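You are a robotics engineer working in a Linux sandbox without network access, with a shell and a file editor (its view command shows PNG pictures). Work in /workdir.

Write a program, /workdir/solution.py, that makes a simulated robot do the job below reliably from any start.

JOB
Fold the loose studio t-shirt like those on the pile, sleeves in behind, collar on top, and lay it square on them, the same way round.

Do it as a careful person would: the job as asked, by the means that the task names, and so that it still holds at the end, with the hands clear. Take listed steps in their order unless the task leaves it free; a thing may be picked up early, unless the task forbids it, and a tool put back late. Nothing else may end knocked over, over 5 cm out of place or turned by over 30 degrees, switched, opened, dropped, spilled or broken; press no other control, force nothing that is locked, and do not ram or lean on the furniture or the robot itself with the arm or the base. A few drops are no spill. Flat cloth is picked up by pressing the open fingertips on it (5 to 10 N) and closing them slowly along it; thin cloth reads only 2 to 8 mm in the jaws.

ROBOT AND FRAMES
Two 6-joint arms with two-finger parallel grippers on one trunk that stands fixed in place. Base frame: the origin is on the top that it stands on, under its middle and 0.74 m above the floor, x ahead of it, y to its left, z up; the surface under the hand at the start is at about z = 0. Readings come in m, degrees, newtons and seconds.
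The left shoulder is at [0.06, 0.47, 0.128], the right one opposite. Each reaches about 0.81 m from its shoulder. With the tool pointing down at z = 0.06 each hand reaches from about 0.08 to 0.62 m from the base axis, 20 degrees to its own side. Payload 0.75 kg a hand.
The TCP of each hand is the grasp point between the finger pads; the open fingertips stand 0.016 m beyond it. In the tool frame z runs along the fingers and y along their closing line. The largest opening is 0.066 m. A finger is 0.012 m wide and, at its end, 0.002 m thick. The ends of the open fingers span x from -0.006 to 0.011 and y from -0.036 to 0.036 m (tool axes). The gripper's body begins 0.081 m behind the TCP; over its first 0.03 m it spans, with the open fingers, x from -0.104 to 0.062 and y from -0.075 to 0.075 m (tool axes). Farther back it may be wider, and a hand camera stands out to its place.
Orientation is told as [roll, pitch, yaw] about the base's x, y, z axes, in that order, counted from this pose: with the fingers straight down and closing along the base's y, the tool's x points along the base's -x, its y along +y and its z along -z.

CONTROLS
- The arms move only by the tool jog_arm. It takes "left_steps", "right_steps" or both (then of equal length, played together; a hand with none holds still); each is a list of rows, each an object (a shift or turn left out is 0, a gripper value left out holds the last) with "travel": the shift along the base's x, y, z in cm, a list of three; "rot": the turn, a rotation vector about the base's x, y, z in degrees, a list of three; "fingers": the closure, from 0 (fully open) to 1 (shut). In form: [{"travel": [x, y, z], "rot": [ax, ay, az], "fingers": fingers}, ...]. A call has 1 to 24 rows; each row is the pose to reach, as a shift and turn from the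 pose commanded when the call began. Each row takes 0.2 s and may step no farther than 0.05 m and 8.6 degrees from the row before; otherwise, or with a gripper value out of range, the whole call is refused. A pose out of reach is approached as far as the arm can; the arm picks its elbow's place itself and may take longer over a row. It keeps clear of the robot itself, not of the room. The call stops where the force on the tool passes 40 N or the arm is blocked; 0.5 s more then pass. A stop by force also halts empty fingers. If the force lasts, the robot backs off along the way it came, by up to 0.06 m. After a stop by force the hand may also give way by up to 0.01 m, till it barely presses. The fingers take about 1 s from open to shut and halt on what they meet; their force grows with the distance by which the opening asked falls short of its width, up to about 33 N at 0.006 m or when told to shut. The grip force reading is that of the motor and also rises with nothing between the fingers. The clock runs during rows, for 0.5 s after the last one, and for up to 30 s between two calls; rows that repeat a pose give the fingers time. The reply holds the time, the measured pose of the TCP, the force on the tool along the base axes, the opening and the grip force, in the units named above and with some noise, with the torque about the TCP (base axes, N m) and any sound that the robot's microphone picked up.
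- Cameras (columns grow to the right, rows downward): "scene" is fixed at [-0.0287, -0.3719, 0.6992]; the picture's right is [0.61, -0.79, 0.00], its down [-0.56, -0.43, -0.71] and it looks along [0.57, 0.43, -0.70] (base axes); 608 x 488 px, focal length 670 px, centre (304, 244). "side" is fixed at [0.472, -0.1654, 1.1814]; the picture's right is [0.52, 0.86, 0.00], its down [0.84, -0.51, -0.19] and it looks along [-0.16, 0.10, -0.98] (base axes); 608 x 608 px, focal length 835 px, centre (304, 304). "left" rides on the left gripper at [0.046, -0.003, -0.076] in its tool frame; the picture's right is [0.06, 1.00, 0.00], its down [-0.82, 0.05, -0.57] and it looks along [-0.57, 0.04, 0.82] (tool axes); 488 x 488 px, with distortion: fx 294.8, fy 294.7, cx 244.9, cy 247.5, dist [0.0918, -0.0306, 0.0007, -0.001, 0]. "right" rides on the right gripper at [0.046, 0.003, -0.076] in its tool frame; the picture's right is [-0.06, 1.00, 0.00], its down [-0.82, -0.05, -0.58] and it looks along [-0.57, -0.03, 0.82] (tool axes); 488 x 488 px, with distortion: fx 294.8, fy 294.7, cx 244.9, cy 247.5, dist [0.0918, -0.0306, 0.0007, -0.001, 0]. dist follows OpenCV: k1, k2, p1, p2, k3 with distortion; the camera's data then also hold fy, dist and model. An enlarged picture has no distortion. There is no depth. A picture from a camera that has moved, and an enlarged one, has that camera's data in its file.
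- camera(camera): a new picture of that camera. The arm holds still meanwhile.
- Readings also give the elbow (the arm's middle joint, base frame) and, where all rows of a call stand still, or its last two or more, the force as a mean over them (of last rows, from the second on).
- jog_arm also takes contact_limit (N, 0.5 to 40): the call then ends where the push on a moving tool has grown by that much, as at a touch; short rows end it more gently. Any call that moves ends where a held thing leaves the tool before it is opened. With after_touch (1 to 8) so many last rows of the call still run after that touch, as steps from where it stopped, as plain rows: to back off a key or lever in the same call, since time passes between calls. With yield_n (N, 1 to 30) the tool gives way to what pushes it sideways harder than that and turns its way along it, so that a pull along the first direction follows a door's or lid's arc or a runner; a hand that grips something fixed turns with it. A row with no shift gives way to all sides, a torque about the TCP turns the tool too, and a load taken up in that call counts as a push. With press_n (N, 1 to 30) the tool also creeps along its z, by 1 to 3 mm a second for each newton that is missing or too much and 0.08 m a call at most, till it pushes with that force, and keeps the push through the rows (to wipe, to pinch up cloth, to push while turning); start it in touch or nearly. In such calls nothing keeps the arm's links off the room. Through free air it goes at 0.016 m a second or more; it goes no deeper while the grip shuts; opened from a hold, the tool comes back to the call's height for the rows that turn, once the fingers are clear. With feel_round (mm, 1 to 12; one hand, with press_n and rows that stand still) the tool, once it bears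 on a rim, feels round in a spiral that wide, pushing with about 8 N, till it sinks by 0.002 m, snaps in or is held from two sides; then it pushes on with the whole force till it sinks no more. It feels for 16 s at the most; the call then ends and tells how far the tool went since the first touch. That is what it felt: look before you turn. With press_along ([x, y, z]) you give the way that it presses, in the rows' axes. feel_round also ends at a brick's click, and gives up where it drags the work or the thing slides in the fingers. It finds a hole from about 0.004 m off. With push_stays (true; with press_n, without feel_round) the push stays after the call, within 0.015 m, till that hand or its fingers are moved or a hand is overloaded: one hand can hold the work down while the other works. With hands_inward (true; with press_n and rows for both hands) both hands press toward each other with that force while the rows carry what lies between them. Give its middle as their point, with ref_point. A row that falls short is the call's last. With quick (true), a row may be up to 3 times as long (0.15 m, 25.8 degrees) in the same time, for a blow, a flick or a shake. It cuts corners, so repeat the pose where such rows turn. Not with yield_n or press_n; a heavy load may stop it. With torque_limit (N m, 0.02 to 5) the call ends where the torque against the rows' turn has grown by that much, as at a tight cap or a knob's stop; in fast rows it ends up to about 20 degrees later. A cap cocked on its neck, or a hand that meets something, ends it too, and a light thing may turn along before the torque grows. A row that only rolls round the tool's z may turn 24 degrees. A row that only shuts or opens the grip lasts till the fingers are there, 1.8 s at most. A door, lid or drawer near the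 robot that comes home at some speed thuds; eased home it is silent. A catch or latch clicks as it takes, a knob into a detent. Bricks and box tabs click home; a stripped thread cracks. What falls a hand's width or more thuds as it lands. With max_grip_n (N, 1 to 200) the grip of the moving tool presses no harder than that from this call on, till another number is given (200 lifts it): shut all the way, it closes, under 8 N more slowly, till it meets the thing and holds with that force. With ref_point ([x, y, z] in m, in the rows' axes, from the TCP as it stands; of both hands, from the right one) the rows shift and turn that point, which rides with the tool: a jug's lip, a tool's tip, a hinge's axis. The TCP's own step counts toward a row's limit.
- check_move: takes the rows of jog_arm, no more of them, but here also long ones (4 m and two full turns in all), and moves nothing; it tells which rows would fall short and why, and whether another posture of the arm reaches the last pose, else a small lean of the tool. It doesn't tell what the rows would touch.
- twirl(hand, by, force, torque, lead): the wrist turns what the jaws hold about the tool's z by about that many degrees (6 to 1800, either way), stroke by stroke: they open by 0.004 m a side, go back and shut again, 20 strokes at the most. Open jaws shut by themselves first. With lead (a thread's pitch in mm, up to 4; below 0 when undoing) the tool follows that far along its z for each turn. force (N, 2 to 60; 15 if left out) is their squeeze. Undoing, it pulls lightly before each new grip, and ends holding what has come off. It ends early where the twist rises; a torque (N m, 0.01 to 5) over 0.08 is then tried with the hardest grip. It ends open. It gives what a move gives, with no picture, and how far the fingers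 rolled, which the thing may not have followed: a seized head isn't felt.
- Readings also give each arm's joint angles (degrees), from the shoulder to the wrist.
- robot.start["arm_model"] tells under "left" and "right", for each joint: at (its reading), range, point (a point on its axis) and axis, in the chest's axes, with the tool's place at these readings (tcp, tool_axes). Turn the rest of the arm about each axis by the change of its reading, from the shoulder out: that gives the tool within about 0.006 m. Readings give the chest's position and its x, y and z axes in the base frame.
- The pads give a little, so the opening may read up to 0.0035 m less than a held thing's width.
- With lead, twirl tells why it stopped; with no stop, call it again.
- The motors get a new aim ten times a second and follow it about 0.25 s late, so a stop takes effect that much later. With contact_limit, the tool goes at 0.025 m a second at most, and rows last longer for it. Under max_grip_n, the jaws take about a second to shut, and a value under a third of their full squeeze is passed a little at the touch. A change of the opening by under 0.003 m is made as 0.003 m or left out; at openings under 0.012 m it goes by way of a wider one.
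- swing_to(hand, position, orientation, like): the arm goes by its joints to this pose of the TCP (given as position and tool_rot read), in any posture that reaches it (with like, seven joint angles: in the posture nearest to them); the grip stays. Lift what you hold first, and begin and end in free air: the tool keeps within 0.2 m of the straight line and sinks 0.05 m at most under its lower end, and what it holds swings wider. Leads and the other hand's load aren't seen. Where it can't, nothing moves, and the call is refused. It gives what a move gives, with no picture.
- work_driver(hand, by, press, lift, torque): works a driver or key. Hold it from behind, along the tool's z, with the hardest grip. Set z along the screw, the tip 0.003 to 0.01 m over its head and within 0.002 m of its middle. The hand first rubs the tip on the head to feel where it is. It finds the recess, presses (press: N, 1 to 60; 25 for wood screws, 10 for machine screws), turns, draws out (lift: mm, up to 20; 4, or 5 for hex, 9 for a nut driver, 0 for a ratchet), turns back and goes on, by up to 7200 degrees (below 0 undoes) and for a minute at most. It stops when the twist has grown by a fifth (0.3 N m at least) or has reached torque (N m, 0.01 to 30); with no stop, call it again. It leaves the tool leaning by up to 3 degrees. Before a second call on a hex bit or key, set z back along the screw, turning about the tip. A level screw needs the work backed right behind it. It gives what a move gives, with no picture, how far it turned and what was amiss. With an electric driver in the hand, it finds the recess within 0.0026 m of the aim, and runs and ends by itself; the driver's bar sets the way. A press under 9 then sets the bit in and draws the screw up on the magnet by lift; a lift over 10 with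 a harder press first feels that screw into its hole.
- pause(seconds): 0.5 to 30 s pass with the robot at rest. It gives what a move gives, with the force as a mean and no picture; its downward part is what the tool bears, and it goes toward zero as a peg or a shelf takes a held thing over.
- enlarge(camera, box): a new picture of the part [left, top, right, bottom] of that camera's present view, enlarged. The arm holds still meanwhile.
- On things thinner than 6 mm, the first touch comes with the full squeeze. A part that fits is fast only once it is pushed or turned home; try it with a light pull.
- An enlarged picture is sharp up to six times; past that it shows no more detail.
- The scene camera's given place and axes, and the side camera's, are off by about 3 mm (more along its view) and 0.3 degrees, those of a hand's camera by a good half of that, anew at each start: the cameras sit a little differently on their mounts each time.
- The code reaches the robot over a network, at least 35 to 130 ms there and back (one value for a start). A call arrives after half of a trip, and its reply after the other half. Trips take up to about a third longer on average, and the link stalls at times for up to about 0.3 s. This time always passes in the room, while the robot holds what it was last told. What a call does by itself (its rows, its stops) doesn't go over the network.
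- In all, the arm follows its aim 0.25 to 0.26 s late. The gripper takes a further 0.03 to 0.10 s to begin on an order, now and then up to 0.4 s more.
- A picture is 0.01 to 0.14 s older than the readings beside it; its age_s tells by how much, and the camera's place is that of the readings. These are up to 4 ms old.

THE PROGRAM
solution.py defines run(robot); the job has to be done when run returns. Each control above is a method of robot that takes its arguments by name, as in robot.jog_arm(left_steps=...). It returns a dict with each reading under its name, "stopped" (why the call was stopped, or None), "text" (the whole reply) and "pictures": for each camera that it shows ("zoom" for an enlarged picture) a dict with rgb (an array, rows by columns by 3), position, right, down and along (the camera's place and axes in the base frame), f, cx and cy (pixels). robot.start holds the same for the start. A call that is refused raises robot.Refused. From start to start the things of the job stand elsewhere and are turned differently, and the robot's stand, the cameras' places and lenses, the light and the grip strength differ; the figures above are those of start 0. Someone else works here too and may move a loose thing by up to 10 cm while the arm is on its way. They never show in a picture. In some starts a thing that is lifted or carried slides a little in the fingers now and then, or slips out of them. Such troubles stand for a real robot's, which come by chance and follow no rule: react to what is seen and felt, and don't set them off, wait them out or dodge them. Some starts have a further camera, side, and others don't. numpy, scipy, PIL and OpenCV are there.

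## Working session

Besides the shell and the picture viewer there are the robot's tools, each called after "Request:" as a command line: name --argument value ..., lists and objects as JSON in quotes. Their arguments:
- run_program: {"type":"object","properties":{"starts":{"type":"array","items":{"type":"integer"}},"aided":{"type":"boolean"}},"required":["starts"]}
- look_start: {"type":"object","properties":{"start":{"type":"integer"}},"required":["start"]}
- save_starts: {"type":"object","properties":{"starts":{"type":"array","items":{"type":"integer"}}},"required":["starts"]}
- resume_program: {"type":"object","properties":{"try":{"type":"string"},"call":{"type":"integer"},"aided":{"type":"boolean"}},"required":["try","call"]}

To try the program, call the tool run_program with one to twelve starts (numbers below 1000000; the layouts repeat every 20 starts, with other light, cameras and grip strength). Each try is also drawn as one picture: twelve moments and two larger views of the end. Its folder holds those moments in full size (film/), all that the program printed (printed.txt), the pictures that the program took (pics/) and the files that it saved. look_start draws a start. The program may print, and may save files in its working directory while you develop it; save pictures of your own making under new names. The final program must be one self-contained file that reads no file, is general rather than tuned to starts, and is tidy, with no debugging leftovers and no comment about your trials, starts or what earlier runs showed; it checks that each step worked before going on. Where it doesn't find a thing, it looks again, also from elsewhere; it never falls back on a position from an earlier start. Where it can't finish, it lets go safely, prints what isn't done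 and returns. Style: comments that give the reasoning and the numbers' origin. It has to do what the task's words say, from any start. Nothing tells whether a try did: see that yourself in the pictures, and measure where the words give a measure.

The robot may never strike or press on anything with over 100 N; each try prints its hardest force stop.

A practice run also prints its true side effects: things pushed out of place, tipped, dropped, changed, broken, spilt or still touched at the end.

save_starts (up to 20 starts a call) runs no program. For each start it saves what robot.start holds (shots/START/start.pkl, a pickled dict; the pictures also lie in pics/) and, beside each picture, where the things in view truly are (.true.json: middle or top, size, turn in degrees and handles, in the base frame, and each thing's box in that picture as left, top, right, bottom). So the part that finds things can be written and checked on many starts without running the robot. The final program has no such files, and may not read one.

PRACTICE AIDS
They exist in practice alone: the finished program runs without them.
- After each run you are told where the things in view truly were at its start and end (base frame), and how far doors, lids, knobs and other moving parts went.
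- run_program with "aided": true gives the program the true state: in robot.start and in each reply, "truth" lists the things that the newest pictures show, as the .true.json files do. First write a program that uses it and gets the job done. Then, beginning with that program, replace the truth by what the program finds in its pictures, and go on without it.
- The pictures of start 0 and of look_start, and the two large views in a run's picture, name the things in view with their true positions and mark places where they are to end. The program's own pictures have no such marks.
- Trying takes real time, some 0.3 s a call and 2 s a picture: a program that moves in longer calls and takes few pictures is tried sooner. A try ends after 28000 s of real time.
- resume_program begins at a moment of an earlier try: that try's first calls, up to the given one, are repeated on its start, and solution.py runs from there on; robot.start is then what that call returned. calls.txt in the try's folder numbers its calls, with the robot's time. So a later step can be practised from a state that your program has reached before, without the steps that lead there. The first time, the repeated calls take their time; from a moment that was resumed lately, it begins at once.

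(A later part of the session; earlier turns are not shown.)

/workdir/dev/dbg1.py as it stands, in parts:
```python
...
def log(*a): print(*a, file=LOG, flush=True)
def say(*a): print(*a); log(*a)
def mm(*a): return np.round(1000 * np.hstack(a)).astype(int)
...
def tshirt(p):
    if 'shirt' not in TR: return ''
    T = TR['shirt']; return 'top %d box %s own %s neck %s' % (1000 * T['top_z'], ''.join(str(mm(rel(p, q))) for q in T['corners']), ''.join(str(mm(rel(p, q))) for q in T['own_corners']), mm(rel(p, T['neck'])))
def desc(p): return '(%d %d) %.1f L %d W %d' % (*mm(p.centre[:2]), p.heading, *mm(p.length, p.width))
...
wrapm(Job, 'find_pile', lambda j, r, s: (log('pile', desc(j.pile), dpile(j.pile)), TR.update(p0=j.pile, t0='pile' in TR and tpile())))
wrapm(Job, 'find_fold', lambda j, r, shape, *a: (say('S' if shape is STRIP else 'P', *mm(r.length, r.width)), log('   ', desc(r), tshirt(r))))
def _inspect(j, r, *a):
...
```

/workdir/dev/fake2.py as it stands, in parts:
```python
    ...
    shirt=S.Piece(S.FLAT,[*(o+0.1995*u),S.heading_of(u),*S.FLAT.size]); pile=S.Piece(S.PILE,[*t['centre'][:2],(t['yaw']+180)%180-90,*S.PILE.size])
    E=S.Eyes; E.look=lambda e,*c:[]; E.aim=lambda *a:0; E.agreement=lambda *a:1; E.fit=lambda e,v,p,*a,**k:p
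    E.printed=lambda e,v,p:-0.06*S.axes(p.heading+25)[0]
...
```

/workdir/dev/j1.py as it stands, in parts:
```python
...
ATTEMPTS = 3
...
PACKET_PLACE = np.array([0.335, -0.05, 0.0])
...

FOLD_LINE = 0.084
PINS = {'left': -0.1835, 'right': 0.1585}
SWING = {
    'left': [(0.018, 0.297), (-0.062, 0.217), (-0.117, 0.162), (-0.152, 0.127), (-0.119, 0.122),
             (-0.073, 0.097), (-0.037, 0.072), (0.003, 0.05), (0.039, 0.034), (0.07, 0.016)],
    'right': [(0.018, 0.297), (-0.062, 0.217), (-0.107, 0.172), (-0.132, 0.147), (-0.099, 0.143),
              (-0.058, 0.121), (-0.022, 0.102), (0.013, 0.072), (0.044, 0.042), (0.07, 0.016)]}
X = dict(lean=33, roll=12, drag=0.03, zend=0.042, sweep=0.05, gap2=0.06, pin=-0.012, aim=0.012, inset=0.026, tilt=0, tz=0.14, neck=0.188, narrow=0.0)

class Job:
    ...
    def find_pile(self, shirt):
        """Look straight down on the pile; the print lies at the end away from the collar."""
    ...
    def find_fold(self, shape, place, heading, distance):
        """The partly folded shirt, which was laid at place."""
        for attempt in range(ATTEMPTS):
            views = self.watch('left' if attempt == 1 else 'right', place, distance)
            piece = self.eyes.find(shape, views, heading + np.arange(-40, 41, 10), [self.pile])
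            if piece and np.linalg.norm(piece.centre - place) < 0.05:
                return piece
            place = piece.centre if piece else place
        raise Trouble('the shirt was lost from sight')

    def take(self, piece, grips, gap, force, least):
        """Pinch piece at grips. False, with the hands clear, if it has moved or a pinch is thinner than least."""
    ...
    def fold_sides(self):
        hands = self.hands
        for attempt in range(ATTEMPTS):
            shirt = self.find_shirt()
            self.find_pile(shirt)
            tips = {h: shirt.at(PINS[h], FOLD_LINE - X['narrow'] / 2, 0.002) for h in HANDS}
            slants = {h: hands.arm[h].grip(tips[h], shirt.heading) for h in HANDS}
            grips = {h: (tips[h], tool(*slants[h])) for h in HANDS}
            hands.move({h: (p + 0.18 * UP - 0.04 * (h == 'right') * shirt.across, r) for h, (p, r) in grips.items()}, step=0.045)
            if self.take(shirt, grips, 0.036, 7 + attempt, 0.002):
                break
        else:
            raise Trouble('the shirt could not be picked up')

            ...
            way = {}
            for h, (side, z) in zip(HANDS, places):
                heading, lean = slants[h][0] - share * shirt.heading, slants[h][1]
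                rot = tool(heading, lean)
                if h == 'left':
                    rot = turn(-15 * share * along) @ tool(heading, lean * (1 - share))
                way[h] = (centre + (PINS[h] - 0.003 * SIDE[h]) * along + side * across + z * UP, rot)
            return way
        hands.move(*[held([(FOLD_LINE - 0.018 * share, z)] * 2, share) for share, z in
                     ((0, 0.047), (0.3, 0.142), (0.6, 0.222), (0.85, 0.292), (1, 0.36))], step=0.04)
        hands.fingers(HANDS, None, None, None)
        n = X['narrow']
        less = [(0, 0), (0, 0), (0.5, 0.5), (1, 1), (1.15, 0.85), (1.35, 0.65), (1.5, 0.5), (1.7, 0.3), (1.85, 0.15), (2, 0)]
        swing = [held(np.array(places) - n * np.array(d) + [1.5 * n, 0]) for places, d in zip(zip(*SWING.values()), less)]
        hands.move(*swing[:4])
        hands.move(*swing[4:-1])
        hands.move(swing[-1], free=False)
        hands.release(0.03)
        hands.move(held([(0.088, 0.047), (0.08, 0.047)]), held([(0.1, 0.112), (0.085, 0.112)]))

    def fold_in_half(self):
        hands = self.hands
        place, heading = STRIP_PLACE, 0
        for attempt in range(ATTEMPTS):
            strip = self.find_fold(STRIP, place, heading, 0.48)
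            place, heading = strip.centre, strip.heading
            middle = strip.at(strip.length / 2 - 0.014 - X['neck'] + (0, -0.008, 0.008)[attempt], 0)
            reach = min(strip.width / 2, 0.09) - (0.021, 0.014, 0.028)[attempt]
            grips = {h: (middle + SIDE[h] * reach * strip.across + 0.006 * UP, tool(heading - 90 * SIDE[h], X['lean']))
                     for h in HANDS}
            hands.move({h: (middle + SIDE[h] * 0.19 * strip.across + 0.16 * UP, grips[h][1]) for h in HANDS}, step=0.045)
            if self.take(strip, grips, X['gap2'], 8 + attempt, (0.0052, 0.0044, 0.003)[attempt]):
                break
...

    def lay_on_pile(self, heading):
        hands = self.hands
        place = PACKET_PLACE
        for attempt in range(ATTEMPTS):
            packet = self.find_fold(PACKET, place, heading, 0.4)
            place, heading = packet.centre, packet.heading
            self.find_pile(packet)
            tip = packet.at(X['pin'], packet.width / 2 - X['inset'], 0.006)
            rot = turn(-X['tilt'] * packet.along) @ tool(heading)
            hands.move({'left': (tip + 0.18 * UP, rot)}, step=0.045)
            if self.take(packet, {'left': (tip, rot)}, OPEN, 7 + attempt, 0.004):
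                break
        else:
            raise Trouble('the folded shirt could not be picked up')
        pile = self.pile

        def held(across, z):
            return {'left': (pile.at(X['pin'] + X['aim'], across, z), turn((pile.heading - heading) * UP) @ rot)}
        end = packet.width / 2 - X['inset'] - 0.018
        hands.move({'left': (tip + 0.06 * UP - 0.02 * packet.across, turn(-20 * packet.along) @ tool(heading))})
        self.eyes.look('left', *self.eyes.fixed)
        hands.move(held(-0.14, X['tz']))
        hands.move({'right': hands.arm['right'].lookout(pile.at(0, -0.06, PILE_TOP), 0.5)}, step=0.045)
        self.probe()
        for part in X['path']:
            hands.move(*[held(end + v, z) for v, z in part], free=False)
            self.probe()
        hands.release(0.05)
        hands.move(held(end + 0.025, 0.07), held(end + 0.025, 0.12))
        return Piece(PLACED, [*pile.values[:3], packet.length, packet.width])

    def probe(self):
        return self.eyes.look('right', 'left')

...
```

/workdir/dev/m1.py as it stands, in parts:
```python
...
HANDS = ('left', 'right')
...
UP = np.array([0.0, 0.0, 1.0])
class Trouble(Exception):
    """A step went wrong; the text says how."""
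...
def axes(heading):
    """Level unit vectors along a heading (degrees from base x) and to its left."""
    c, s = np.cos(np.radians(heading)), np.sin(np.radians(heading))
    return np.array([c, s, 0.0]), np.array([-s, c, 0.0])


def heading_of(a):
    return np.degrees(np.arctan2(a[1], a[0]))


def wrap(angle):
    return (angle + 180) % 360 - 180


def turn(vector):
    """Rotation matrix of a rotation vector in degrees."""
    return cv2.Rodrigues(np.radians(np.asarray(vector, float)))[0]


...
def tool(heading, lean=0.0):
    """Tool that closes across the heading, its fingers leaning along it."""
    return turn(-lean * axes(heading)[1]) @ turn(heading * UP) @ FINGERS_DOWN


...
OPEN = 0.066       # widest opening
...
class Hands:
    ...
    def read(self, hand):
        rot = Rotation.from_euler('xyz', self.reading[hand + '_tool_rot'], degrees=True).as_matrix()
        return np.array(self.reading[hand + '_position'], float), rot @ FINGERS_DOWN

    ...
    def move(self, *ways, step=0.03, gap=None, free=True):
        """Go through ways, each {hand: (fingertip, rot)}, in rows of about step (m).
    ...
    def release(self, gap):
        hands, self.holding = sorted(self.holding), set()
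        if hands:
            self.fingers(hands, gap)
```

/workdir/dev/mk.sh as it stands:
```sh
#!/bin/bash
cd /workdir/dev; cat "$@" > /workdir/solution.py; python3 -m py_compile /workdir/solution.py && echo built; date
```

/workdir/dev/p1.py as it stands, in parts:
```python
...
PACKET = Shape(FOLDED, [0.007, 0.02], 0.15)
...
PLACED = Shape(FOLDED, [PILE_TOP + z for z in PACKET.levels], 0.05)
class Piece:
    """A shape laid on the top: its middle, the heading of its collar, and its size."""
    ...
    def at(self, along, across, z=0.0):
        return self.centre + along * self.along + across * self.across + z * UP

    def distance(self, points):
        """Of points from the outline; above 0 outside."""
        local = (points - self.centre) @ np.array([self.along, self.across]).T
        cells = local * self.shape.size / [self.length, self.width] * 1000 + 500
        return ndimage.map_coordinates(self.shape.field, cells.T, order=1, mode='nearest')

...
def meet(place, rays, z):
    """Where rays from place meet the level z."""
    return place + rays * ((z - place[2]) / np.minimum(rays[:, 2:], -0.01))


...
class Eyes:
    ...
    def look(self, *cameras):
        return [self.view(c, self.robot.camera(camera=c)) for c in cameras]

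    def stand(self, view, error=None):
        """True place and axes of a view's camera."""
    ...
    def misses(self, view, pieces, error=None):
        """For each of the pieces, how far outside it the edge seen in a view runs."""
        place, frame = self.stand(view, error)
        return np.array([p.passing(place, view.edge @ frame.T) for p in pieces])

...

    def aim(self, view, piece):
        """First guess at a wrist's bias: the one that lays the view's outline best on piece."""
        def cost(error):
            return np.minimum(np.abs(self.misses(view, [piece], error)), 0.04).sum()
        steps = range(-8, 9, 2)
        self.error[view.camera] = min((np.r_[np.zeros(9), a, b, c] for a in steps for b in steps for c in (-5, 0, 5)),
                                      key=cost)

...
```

```bash
cd /workdir/dev && python3 - <<'E'
s=open('p1.py').read()
s=s.replace('''    def aim(self, view, piece):''','''    def outline(self, views, piece, others=()):
        """The edge seen around piece, as (along, across) from its middle."""
        points = []
        for view in views:
            place, frame = self.stand(view)
            d = self.misses(view, [piece, *others])
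            own = view.edge[(d.argmin(0) == 0) & (d[0] < 0.1)]
            points.append(meet(place, own @ frame.T, np.mean(piece.shape.levels)))
        return piece.local(np.vstack(points))

    def aim(self, view, piece):''')
s=s.replace('''    def distance(self, points):
        """Of points from the outline; above 0 outside."""
        local = (points - self.centre) @ np.array([self.along, self.across]).T
        cells = local * self.shape.size''','''    def local(self, points):
        return (points - self.centre) @ np.array([self.along, self.across]).T

    def distance(self, points):
        """Of points from the outline; above 0 outside."""
        cells = self.local(points) * self.shape.size''')
open('p1.py','w').write(s)

s=open('j1.py').read()
s=s.replace("FOLD_LINE = 0.084\n","FOLD_LINE = {'left': 0.076, 'right': 0.07}\n")
s=s.replace("shirt.at(PINS[h], FOLD_LINE - X['narrow'] / 2, 0.002)","shirt.at(PINS[h], FOLD_LINE[h], 0.002)")
s=s.replace("held([(FOLD_LINE - 0.018 * share, z)] * 2, share)","held([(FOLD_LINE[h] + share * (X['top'] - FOLD_LINE[h]), z) for h in HANDS], share)")
s=s.replace("(1, 0.36))], step=0.04)","(1, 0.35))], step=0.04)")
s=s.replace('''        swing = [held(np.array(places) - n * np.array(d) + [1.5 * n, 0]) for places, d in zip(zip(*SWING.values()), less)]
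''','''        taut = X['taut'] * np.array([1, 0.6, 0.25] + [0] * 7)
        swing = [held(np.array(places) - np.outer(n, d) + [1.5 * np.mean(n) + t, 0]) for places, d, t in zip(zip(*SWING.values()), less, taut)]
''')
s=s.replace('''                return piece
            place = piece.centre if piece else place''','''                return piece, self.eyes.outline(views, piece, [self.pile])
            place = piece.centre if piece else place''')
s=s.replace("strip = self.find_fold(","strip, _ = self.find_fold(")
a=s.index("    def lay_on_pile"); b=s.index("    def probe")
s=s[:a]+'''    def lay_on_pile(self, heading):
        hands = self.hands
        place = PACKET_PLACE
        for attempt in range(ATTEMPTS):
            packet, outline = self.find_fold(PACKET, place, heading, 0.4)
            place, heading = packet.centre, packet.heading
            self.find_pile(packet)
            pile = self.pile
            slant = X['share'] * np.clip(wrap(heading_of(pile.centre - place) - heading_of(pile.across)), -20, 45)
            ahead = X['pin'] - (packet.width / 2 - X['inset']) * np.tan(np.radians(slant))
            edge = outline[(np.abs(outline[:, 0] - ahead) < 0.02) & (outline[:, 1] > 0.04), 1]
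            aside = (np.median(edge) if len(edge) else packet.width / 2) - X['inset']
            tip = packet.at(ahead, aside, 0.006)
            rot = turn(-X['tilt'] * packet.along) @ tool(heading)
            hands.move({'left': (tip + 0.18 * UP, rot)}, step=0.045)
            if self.take(packet, {'left': (tip, rot)}, OPEN, 7 + attempt, 0.004):
                break
        else:
            raise Trouble('the folded shirt could not be picked up')
        onward = axes(pile.heading + slant)[1]
        end = pile.at(ahead + X['aim'], aside - X['gather'])

        def held(short, z):
            return {'left': (end - short * onward + z * UP, turn((pile.heading - heading) * UP) @ rot)}
        hands.move({'left': (tip + 0.04 * UP + 0.01 * onward, rot)}, *[held(*p) for p in X['path']], step=0.04, free=False)
        self.probe()
        hands.release(0.05)
        hands.move(held(-0.02, 0.07), held(-0.02, 0.12))
        return Piece(PLACED, [*pile.values[:3], packet.length, packet.width])

'''+s[b:]
s=s.replace("return self.eyes.look('right', 'left')","return self.eyes.look('left')")
s=s.replace("aim=0.012, inset=0.026, tilt=0","aim=0.008, inset=0.029, tilt=5, gather=0.022, share=1, top=0.066, taut=0")
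s=s.replace("pin=-0.012","pin=-0.002").replace("neck=0.188","neck=0.177")
open('j1.py','w').write(s)
s=open('dbg1.py').read()
s=s.replace("*mm(r.length, r.width)), log('   ', desc(r), tshirt(r)))","*mm(r[0].length, r[0].width)), log('   ', desc(r[0]), tshirt(r[0])))")
open('dbg1.py','w').write(s)
s=open('fake2.py').read()
s=s.replace("E.aim=lambda *a:0;","E.aim=lambda *a:0; E.outline=lambda *a:np.zeros((0,2));")
open('fake2.py','w').write(s)
E
cat > x1.py <<'E'

def vary(k):
    share, z, taut = {0: (1, 105, 1), 1: (1, 125, 1), 13: (0.5, 105, 0), 3: (0.5, 125, 1), 2: (1, 105, 0), 15: (0.5, 105, 0), 6: (1, 125, 1), 4: (1, 105, 0),
                      7: (1, 105, 1), 12: (1, 125, 1), 10: (0.5, 125, 0), 16: (1, 105, 0)}.get(k, (1, 105, 0))
    say(share, z, taut); z /= 1000
    X.update(share=share, path=[(0.2, 0.075), (0.13, z - 0.012), (0.07, z), (0.03, z), (0.005, 0.085), (0, 0.06)], narrow=np.array([0.008, 0.01]) + 0.008 * taut,
             taut=0.035 * taut, top=0.07 + 0.025 * taut)
E
./mk.sh m1.py p1.py j1.py dbg1.py x1.py && OMP_NUM_THREADS=1 python3 fake2.py 0 1 13 3 2 15 6 4 7 12 10 16
```

```text
built
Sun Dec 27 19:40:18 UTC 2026
   0 trunk left 10 [ 0.168 -0.02   0.279]
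   0 trunk left 20 [ 0.149 -0.001  0.294]
0 89
1 86
13 88
3 87
2 92
15 91
   6 trunk left 0 [0.06  0.148 0.271]
   6 joint left 70 [0.043 0.318 0.249] [112. -20. 113. -14. 119.  71.]
   6 joint left 90 [0.045 0.319 0.245] [113. -20. 114. -15. 118.  71.]
6 96
4 85
   7 trunk left 10 [ 0.165 -0.018  0.276]
   7 trunk left 20 [0.149 0.009 0.315]
7 87
   12 trunk left 10 [ 0.155 -0.03   0.25 ]
   12 trunk left 20 [ 0.15  -0.022  0.043]
12 86
10 88
16 88
```

```bash
cd /workdir/dev; wc -l m1.py p1.py j1.py dbg1.py x1.py ../solution.py; cat j1.py; cat x1.py; cat dbg1.py
```

```text
  301 m1.py
  240 p1.py
  229 j1.py
   69 dbg1.py
    7 x1.py
  846 ../solution.py
 1692 total

# ----------------------------------------------------------------- the job

ANY_HEADING = range(-180, 180, 10)
ATTEMPTS = 3

# The folds are laid where both arms reach the whole length of the shirt, well short of the pile.
STRIP_PLACE = np.array([0.335, -0.075, 0.0])
PACKET_PLACE = np.array([0.335, -0.05, 0.0])
PARK = {'left': (np.array([0.32, 0.24, 0.22]), tool(-45)), 'right': (np.array([0.3, -0.33, 0.22]), tool(40))}
LEFT_ZONES = [np.array([x, y, 0.0]) for x, y in ((0.28, 0.24), (0.42, 0.24), (0.2, 0.2), (0.35, 0.4))]

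FOLD_LINE = {'left': 0.076, 'right': 0.07}
PINS = {'left': -0.1835, 'right': 0.1585}
SWING = {
    'left': [(0.018, 0.297), (-0.062, 0.217), (-0.117, 0.162), (-0.152, 0.127), (-0.119, 0.122),
             (-0.073, 0.097), (-0.037, 0.072), (0.003, 0.05), (0.039, 0.034), (0.07, 0.016)],
    'right': [(0.018, 0.297), (-0.062, 0.217), (-0.107, 0.172), (-0.132, 0.147), (-0.099, 0.143),
              (-0.058, 0.121), (-0.022, 0.102), (0.013, 0.072), (0.044, 0.042), (0.07, 0.016)]}
X = dict(lean=33, roll=12, drag=0.03, zend=0.042, sweep=0.05, gap2=0.06, pin=-0.002, aim=0.008, inset=0.029, tilt=5, gather=0.022, share=1, top=0.066, taut=0, tz=0.14, neck=0.177, narrow=0.0)


class Job:
    def __init__(self, robot):
        self.hands = Hands(robot)
        self.eyes = Eyes(robot, self.hands)
        self.pile = None

    def watch(self, hand, target, distance):
        """A view of target from that hand, the other one being parked."""
        way = {**PARK, hand: self.hands.arm[hand].lookout(target, distance)}
        self.hands.move(way, step=0.045, gap=OPEN)
        return self.eyes.look(hand)

    def find_shirt(self):
        """The flat shirt. The fixed cameras place it, and its outline then sets the hands' cameras right."""
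        eyes = self.eyes
        for attempt in range(ATTEMPTS):
            left = self.watch('left', STRIP_PLACE + [0.05 * attempt, 0, 0], 0.48)
            fixed = eyes.look(*eyes.fixed)
            shirt = eyes.find(FLAT, fixed, ANY_HEADING) or eyes.find(FLAT, left, ANY_HEADING)
            if shirt is None:
                continue
            right = self.watch('right', shirt.centre, 0.5)
            for view in left + right:
                eyes.aim(view, shirt)
            views = left + right + fixed + eyes.look('left')
            shirt, = eyes.fit(views, [shirt], cameras=list(eyes.spread))
            piles = [p for p in [eyes.search(PILE, views, ANY_HEADING, [shirt])] if p]
            if min(eyes.agreement(v, shirt, piles) for v in (left, right, views)) > 0.75:
                return shirt
        raise Trouble('no shirt was found lying flat')

    def find_pile(self, shirt):
        """Look straight down on the pile; the print lies at the end away from the collar."""
        eyes = self.eyes
        targets = ([self.pile.centre] if self.pile else []) + LEFT_ZONES
        for _ in range(2 * len(LEFT_ZONES)):
            if not targets:
                break
            target = targets.pop(0)
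            views = self.watch('left', target + PILE_TOP * UP, 0.38)
            pile = eyes.find(PILE, views, ANY_HEADING, [shirt])
            if pile is None:
                continue
            dots = eyes.printed(views, pile)
            if np.linalg.norm(pile.centre - target) > 0.04:
                targets.insert(0, pile.centre)
            elif dots is not None:
                # The bright dots lie mostly to one side: 25 degrees off the shirt's length.
                quarters = np.round(wrap(heading_of(-dots) - 25 - pile.heading) / 90)
                pile = Piece(PILE, [*pile.centre[:2], wrap(pile.heading + 90 * quarters), *PILE.size])
                self.pile, = eyes.fit(views, [pile], [shirt])
                if eyes.agreement(views, self.pile, [shirt]) > 0.75:
                    return
        raise Trouble('the pile was not found')

    def find_fold(self, shape, place, heading, distance):
        """The partly folded shirt, which was laid at place."""
        for attempt in range(ATTEMPTS):
            views = self.watch('left' if attempt == 1 else 'right', place, distance)
            piece = self.eyes.find(shape, views, heading + np.arange(-40, 41, 10), [self.pile])
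            if piece and np.linalg.norm(piece.centre - place) < 0.05:
                return piece, self.eyes.outline(views, piece, [self.pile])
            place = piece.centre if piece else place
        raise Trouble('the shirt was lost from sight')

    def take(self, piece, grips, gap, force, least):
        """Pinch piece at grips. False, with the hands clear, if it has moved or a pinch is thinner than least."""
        above = {h: (p + 0.075 * UP, r) for h, (p, r) in grips.items()}
        self.hands.move(above, step=0.04, gap=gap)
        views = self.eyes.look(*self.eyes.fixed, *grips)
        if self.eyes.agreement(views, piece, [self.pile]) > 0.5 and self.hands.pinch(grips, gap, force) >= least:
            return True
        self.hands.release(gap)
        self.hands.move(above, {h: (p + 0.08 * UP, r) for h, (p, r) in above.items()})
        return False

    def fold_sides(self):
        hands = self.hands
        for attempt in range(ATTEMPTS):
            shirt = self.find_shirt()
            self.find_pile(shirt)
            tips = {h: shirt.at(PINS[h], FOLD_LINE[h], 0.002) for h in HANDS}
            slants = {h: hands.arm[h].grip(tips[h], shirt.heading) for h in HANDS}
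            grips = {h: (tips[h], tool(*slants[h])) for h in HANDS}
            hands.move({h: (p + 0.18 * UP - 0.04 * (h == 'right') * shirt.across, r) for h, (p, r) in grips.items()}, step=0.045)
            if self.take(shirt, grips, 0.036, 7 + attempt, 0.002):
                break
        else:
            raise Trouble('the shirt could not be picked up')

        def held(places, share=1.0):
            centre = shirt.centre + share * (STRIP_PLACE - shirt.centre)
            along, across = axes((1 - share) * shirt.heading)
            way = {}
            for h, (side, z) in zip(HANDS, places):
                heading, lean = slants[h][0] - share * shirt.heading, slants[h][1]
                rot = tool(heading, lean)
                if h == 'left':
                    rot = turn(-15 * share * along) @ tool(heading, lean * (1 - share))
                way[h] = (centre + (PINS[h] - 0.003 * SIDE[h]) * along + side * across + z * UP, rot)
            return way
        hands.move(*[held([(FOLD_LINE[h] + share * (X['top'] - FOLD_LINE[h]), z) for h in HANDS], share) for share, z in
                     ((0, 0.047), (0.3, 0.142), (0.6, 0.222), (0.85, 0.292), (1, 0.35))], step=0.04)
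        hands.fingers(HANDS, None, None, None)
        n = X['narrow']
        less = [(0, 0), (0, 0), (0.5, 0.5), (1, 1), (1.15, 0.85), (1.35, 0.65), (1.5, 0.5), (1.7, 0.3), (1.85, 0.15), (2, 0)]
        taut = X['taut'] * np.array([1, 0.6, 0.25] + [0] * 7)
        swing = [held(np.array(places) - np.outer(n, d) + [1.5 * np.mean(n) + t, 0]) for places, d, t in zip(zip(*SWING.values()), less, taut)]
        hands.move(*swing[:4])
        hands.move(*swing[4:-1])
        hands.move(swing[-1], free=False)
        hands.release(0.03)
        hands.move(held([(0.088, 0.047), (0.08, 0.047)]), held([(0.1, 0.112), (0.085, 0.112)]))

    def fold_in_half(self):
        hands = self.hands
        place, heading = STRIP_PLACE, 0
        for attempt in range(ATTEMPTS):
            strip, _ = self.find_fold(STRIP, place, heading, 0.48)
            place, heading = strip.centre, strip.heading
            middle = strip.at(strip.length / 2 - 0.014 - X['neck'] + (0, -0.008, 0.008)[attempt], 0)
            reach = min(strip.width / 2, 0.09) - (0.021, 0.014, 0.028)[attempt]
            grips = {h: (middle + SIDE[h] * reach * strip.across + 0.006 * UP, tool(heading - 90 * SIDE[h], X['lean']))
                     for h in HANDS}
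            hands.move({h: (middle + SIDE[h] * 0.19 * strip.across + 0.16 * UP, grips[h][1]) for h in HANDS}, step=0.045)
            if self.take(strip, grips, X['gap2'], 8 + attempt, (0.0052, 0.0044, 0.003)[attempt]):
                break
        else:
            raise Trouble('the shirt could not be picked up for the last fold')
        final = np.clip(self.pile.heading, -10, 20)

        def held(ahead, z, roll=0, share=1.0, out=0.003):
            along, across = axes(heading + share * (final - heading))
            centre = middle + share * (PACKET_PLACE - middle) + ahead * along + z * UP
            spin = turn(-roll * across) @ turn(share * (final - heading) * UP)
            return {h: (centre + SIDE[h] * (reach + out) * across, spin @ grips[h][1]) for h in HANDS}
        drag, roll, zend = X['drag'], X['roll'], X['zend']
        hands.move(held(0, 0.05, share=0))
        hands.move(held(0.07, 0.14, share=0.5), held(0.17 + drag, 0.223))
        hands.move(held(0.08 + drag, 0.19), held(0.005 + drag, 0.14, roll / 2), held(-0.04 + drag, 0.085, roll),
                   held(-0.06, zend, roll), step=0.049, free=False)
        hands.release(0.03)
        end = -0.06 - X['sweep']
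        hands.move(held(end, zend + 0.005, roll), free=False)
        hands.move(held(end, zend + 0.045, roll, out=0.017), held(end, zend + 0.11, roll, out=0.1), step=0.04)
        return final

    def lay_on_pile(self, heading):
        hands = self.hands
        place = PACKET_PLACE
        for attempt in range(ATTEMPTS):
            packet, outline = self.find_fold(PACKET, place, heading, 0.4)
            place, heading = packet.centre, packet.heading
            self.find_pile(packet)
            pile = self.pile
            slant = X['share'] * np.clip(wrap(heading_of(pile.centre - place) - heading_of(pile.across)), -20, 45)
            ahead = X['pin'] - (packet.width / 2 - X['inset']) * np.tan(np.radians(slant))
            edge = outline[(np.abs(outline[:, 0] - ahead) < 0.02) & (outline[:, 1] > 0.04), 1]
            aside = (np.median(edge) if len(edge) else packet.width / 2) - X['inset']
            tip = packet.at(ahead, aside, 0.006)
            rot = turn(-X['tilt'] * packet.along) @ tool(heading)
            hands.move({'left': (tip + 0.18 * UP, rot)}, step=0.045)
            if self.take(packet, {'left': (tip, rot)}, OPEN, 7 + attempt, 0.004):
                break
        else:
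            raise Trouble('the folded shirt could not be picked up')
        onward = axes(pile.heading + slant)[1]
        end = pile.at(ahead + X['aim'], aside - X['gather'])

        def held(short, z):
            return {'left': (end - short * onward + z * UP, turn((pile.heading - heading) * UP) @ rot)}
        hands.move({'left': (tip + 0.04 * UP + 0.01 * onward, rot)}, *[held(*p) for p in X['path']], step=0.04, free=False)
        self.probe()
        hands.release(0.05)
        hands.move(held(-0.02, 0.07), held(-0.02, 0.12))
        return Piece(PLACED, [*pile.values[:3], packet.length, packet.width])

    def probe(self):
        return self.eyes.look('left')

    def inspect(self, placed):
        target = self.pile.at(0, 0, PILE_TOP)
        views = self.watch('left', target, 0.43) + self.watch('right', target, 0.5) + self.eyes.look(*self.eyes.fixed)
        placed, self.pile = self.eyes.fit(views, [placed, self.pile], doubt=(0.004, 0.004, 1.5))
        return placed

    def smooth(self, placed):
        rot = tool(*self.hands.arm['left'].grip(placed.at(0, 0, PILE_TOP), placed.heading))
        spots = [(0.04, 0.04), (-0.01, 0.04), (-0.06, 0.04), (-0.06, -0.04), (-0.01, -0.04), (0.04, -0.04)]
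        ways = [{'left': (placed.at(*spot, PILE_TOP + z), rot)} for spot in spots for z in (0.06, 0.012, 0.012, 0.06)]
        self.hands.move({**ways[0], 'right': PARK['right']}, step=0.045, gap=0.05)
        self.hands.move(*ways[1:], step=0.025)

    def do(self):
        self.fold_sides()
        placed = self.lay_on_pile(self.fold_in_half())
        placed = self.inspect(placed)
        self.smooth(placed)
        placed = self.inspect(placed)


def run(robot):
    job = Job(robot)
    try:
        job.do()
    except (Trouble, robot.Refused) as trouble:
        print('Not done:', trouble)

def vary(k):
    share, z, taut = {0: (1, 105, 1), 1: (1, 125, 1), 13: (0.5, 105, 0), 3: (0.5, 125, 1), 2: (1, 105, 0), 15: (0.5, 105, 0), 6: (1, 125, 1), 4: (1, 105, 0),
                      7: (1, 105, 1), 12: (1, 125, 1), 10: (0.5, 125, 0), 16: (1, 105, 0)}.get(k, (1, 105, 0))
    say(share, z, taut); z /= 1000
    X.update(share=share, path=[(0.2, 0.075), (0.13, z - 0.012), (0.07, z), (0.03, z), (0.005, 0.085), (0, 0.06)], narrow=np.array([0.008, 0.01]) + 0.008 * taut,
             taut=0.035 * taut, top=0.07 + 0.025 * taut)


# ===== practice only =====
import pickle, time
np.set_printoptions(precision=4, suppress=True, linewidth=200)
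LOG = open('log.txt', 'w'); DUMP = []; TR = {}
def log(*a): print(*a, file=LOG, flush=True)
def say(*a): print(*a); log(*a)
def mm(*a): return np.round(1000 * np.hstack(a)).astype(int)
def wrapm(cls, name, after):
    f = getattr(cls, name)
    def g(self, *a, **k):
        r = f(self, *a, **k); after(self, r, *a, **k); return r
    setattr(cls, name, g)
def _send(b, r, rows, **o):
    n = [l for l in b.reading['text'].split('\n') if not l.startswith(('left_', 'right_', 'chest', 'clock', 'left joints', 'right joints', 'stops so far', 'hardest press', 'stopped in'))]
    if b.reading['stopped'] or (n and not o): say('NOTE %.1f' % b.reading['clock'], str(b.reading['stopped'])[:80], str(n)[:150])
def _move(b, r, *ways, **k):
    log('t=%.1f' % b.reading['clock'], *[f"{h} {mm(p)} err={mm(b.tip(h)[0] - p)} w={b.width(h)} q={b.angles(h).round()}" for h, (p, _) in ways[-1].items()])
def _view(e, v, camera, reply):
    for t in reply.get('truth', []):
        if 'own_corners' in t: TR['shirt'] = t
        elif t.get('size', [0])[0] == 0.18 and t['centre'][2] > 0.02: TR['pile'] = t
    import sys
    f = sys._getframe(); tag = None
    while f and not tag:
        n = f.f_code.co_name
        if n in ('find_shirt', 'find_pile', 'take', 'probe', 'inspect', 'lay_on_pile', 'fold_in_half', 'fold_sides', 'smooth'): tag = n
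        if n == 'find_fold': tag = 'strip' if f.f_locals['shape'] is STRIP else 'packet'
        f = f.f_back
    DUMP.append(dict(tag=tag, camera=camera, angles=v.angles, clock=e.hands.reading['clock'], error=dict(e.error), truth=reply.get('truth'), pic={k: x for k, x in reply['pictures'][camera].items() if k != 'rgb'}))
    pickle.dump(DUMP, open('dump.pkl', 'wb'))
def tpile():
    t = TR['pile']; return Piece(PILE, [*t['centre'][:2], (t['yaw'] + 180) % 180 - 90, 0.199, 0.18])
def rel(p, q): return np.array([(np.array(q) - p.centre) @ p.along, (np.array(q) - p.centre) @ p.across])
def tshirt(p):
    if 'shirt' not in TR: return ''
    T = TR['shirt']; return 'top %d box %s own %s neck %s' % (1000 * T['top_z'], ''.join(str(mm(rel(p, q))) for q in T['corners']), ''.join(str(mm(rel(p, q))) for q in T['own_corners']), mm(rel(p, T['neck'])))
def desc(p): return '(%d %d) %.1f L %d W %d' % (*mm(p.centre[:2]), p.heading, *mm(p.length, p.width))
def dpile(p): return '' if 'pile' not in TR else 'err %s %.1f' % (mm(rel(tpile(), p.centre)), p.heading - tpile().heading)
wrapm(Hands, 'send', _send); wrapm(Hands, 'move', _move); wrapm(Eyes, 'view', _view)
wrapm(Hands, 'pinch', lambda b, r, g, *a: (say('pinch', *[b.width(h) for h in g]), log('   tips', *[mm(b.tip(h)[0] - g[h][0]) for h in g])))
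wrapm(Eyes, 'agreement', lambda e, r, v, p, *a: log('agree %.2f' % r, [x.camera for x in v]))
wrapm(Job, 'find_shirt', lambda j, r: log('shirt', desc(r), tshirt(r), *[j.hands.bias[h].round(1) for h in HANDS]))
wrapm(Job, 'find_pile', lambda j, r, s: (log('pile', desc(j.pile), dpile(j.pile)), TR.update(p0=j.pile, t0='pile' in TR and tpile())))
wrapm(Job, 'find_fold', lambda j, r, shape, *a: (say('S' if shape is STRIP else 'P', *mm(r[0].length, r[0].width)), log('   ', desc(r[0]), tshirt(r[0]))))
def _inspect(j, r, *a):
    if 'pile' in TR:
        T = TR['shirt']; c = np.array([rel(tpile(), q) for q in T['corners']])
        (say if TR.get('seen') else log)('true', ''.join(str(mm(q)) for q in c), 'neck', mm(rel(tpile(), T['neck'])), 'top', mm(T['top_z']), 'pile', np.array(TR.get('moves', [])))
    TR['seen'] = 1; log('placed', mm(rel(j.pile, r.centre)), '%.0f' % (r.heading - j.pile.heading), 'L W', mm(r.length, r.width), 'pile moved', mm(rel(TR['p0'], j.pile.centre)))
    if 'pile' in TR: log('    pile', dpile(j.pile), 'truly moved', mm(rel(TR['t0'], tpile().centre)), '%.0f' % (tpile().heading - TR['t0'].heading), 'in true pile frame:', tshirt(tpile())); log('    in own frame', tshirt(r))
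wrapm(Job, 'inspect', _inspect)
wrapm(Arm, 'grip', lambda a, r, tip, heading: log('grip', mm(tip), round(r[0] - heading), r[1]))
def _probe(j, r):
    if 'pile' in TR:
        m = mm(rel(TR['t0'], tpile().centre)); TR.setdefault('moves', []).append(m[1])
        log('probe hand', mm(rel(TR['t0'], j.hands.tip('left')[0]), j.hands.tip('left')[0][2]), 'pile moved', m, '%.0f' % (tpile().heading - TR['t0'].heading), tshirt(tpile()))
wrapm(Job, 'probe', _probe)
LAY = np.array([(0.431, -0.164), (0.427, -0.1), (0.302, -0.11), (0.431, -0.099), (0.379, -0.144), (0.42, -0.084), (0.32, -0.099), (0.412, -0.194), (0.369, -0.095), (0.426, -0.149), (0.42, -0.146), (0.427, -0.15), (0.37, -0.194), (0.398, -0.153), (0.392, -0.082), (0.349, -0.095), (0.35, -0.132), (0.423, -0.089), (0.457, -0.147), (0.433, -0.141)])
def layout(robot):
    T = [t for t in robot.start.get('truth', []) if 'own_corners' in t]
    return int(np.argmin(np.linalg.norm(LAY - T[0]['centre'][:2], axis=1))) if T else -1
def vary(k): pass
_run = run
def run(robot):
    import traceback
    try: vary(layout(robot)); _run(robot)
    except Exception: t = traceback.format_exc(); log(t); print('CRASH', t[-250:])
```

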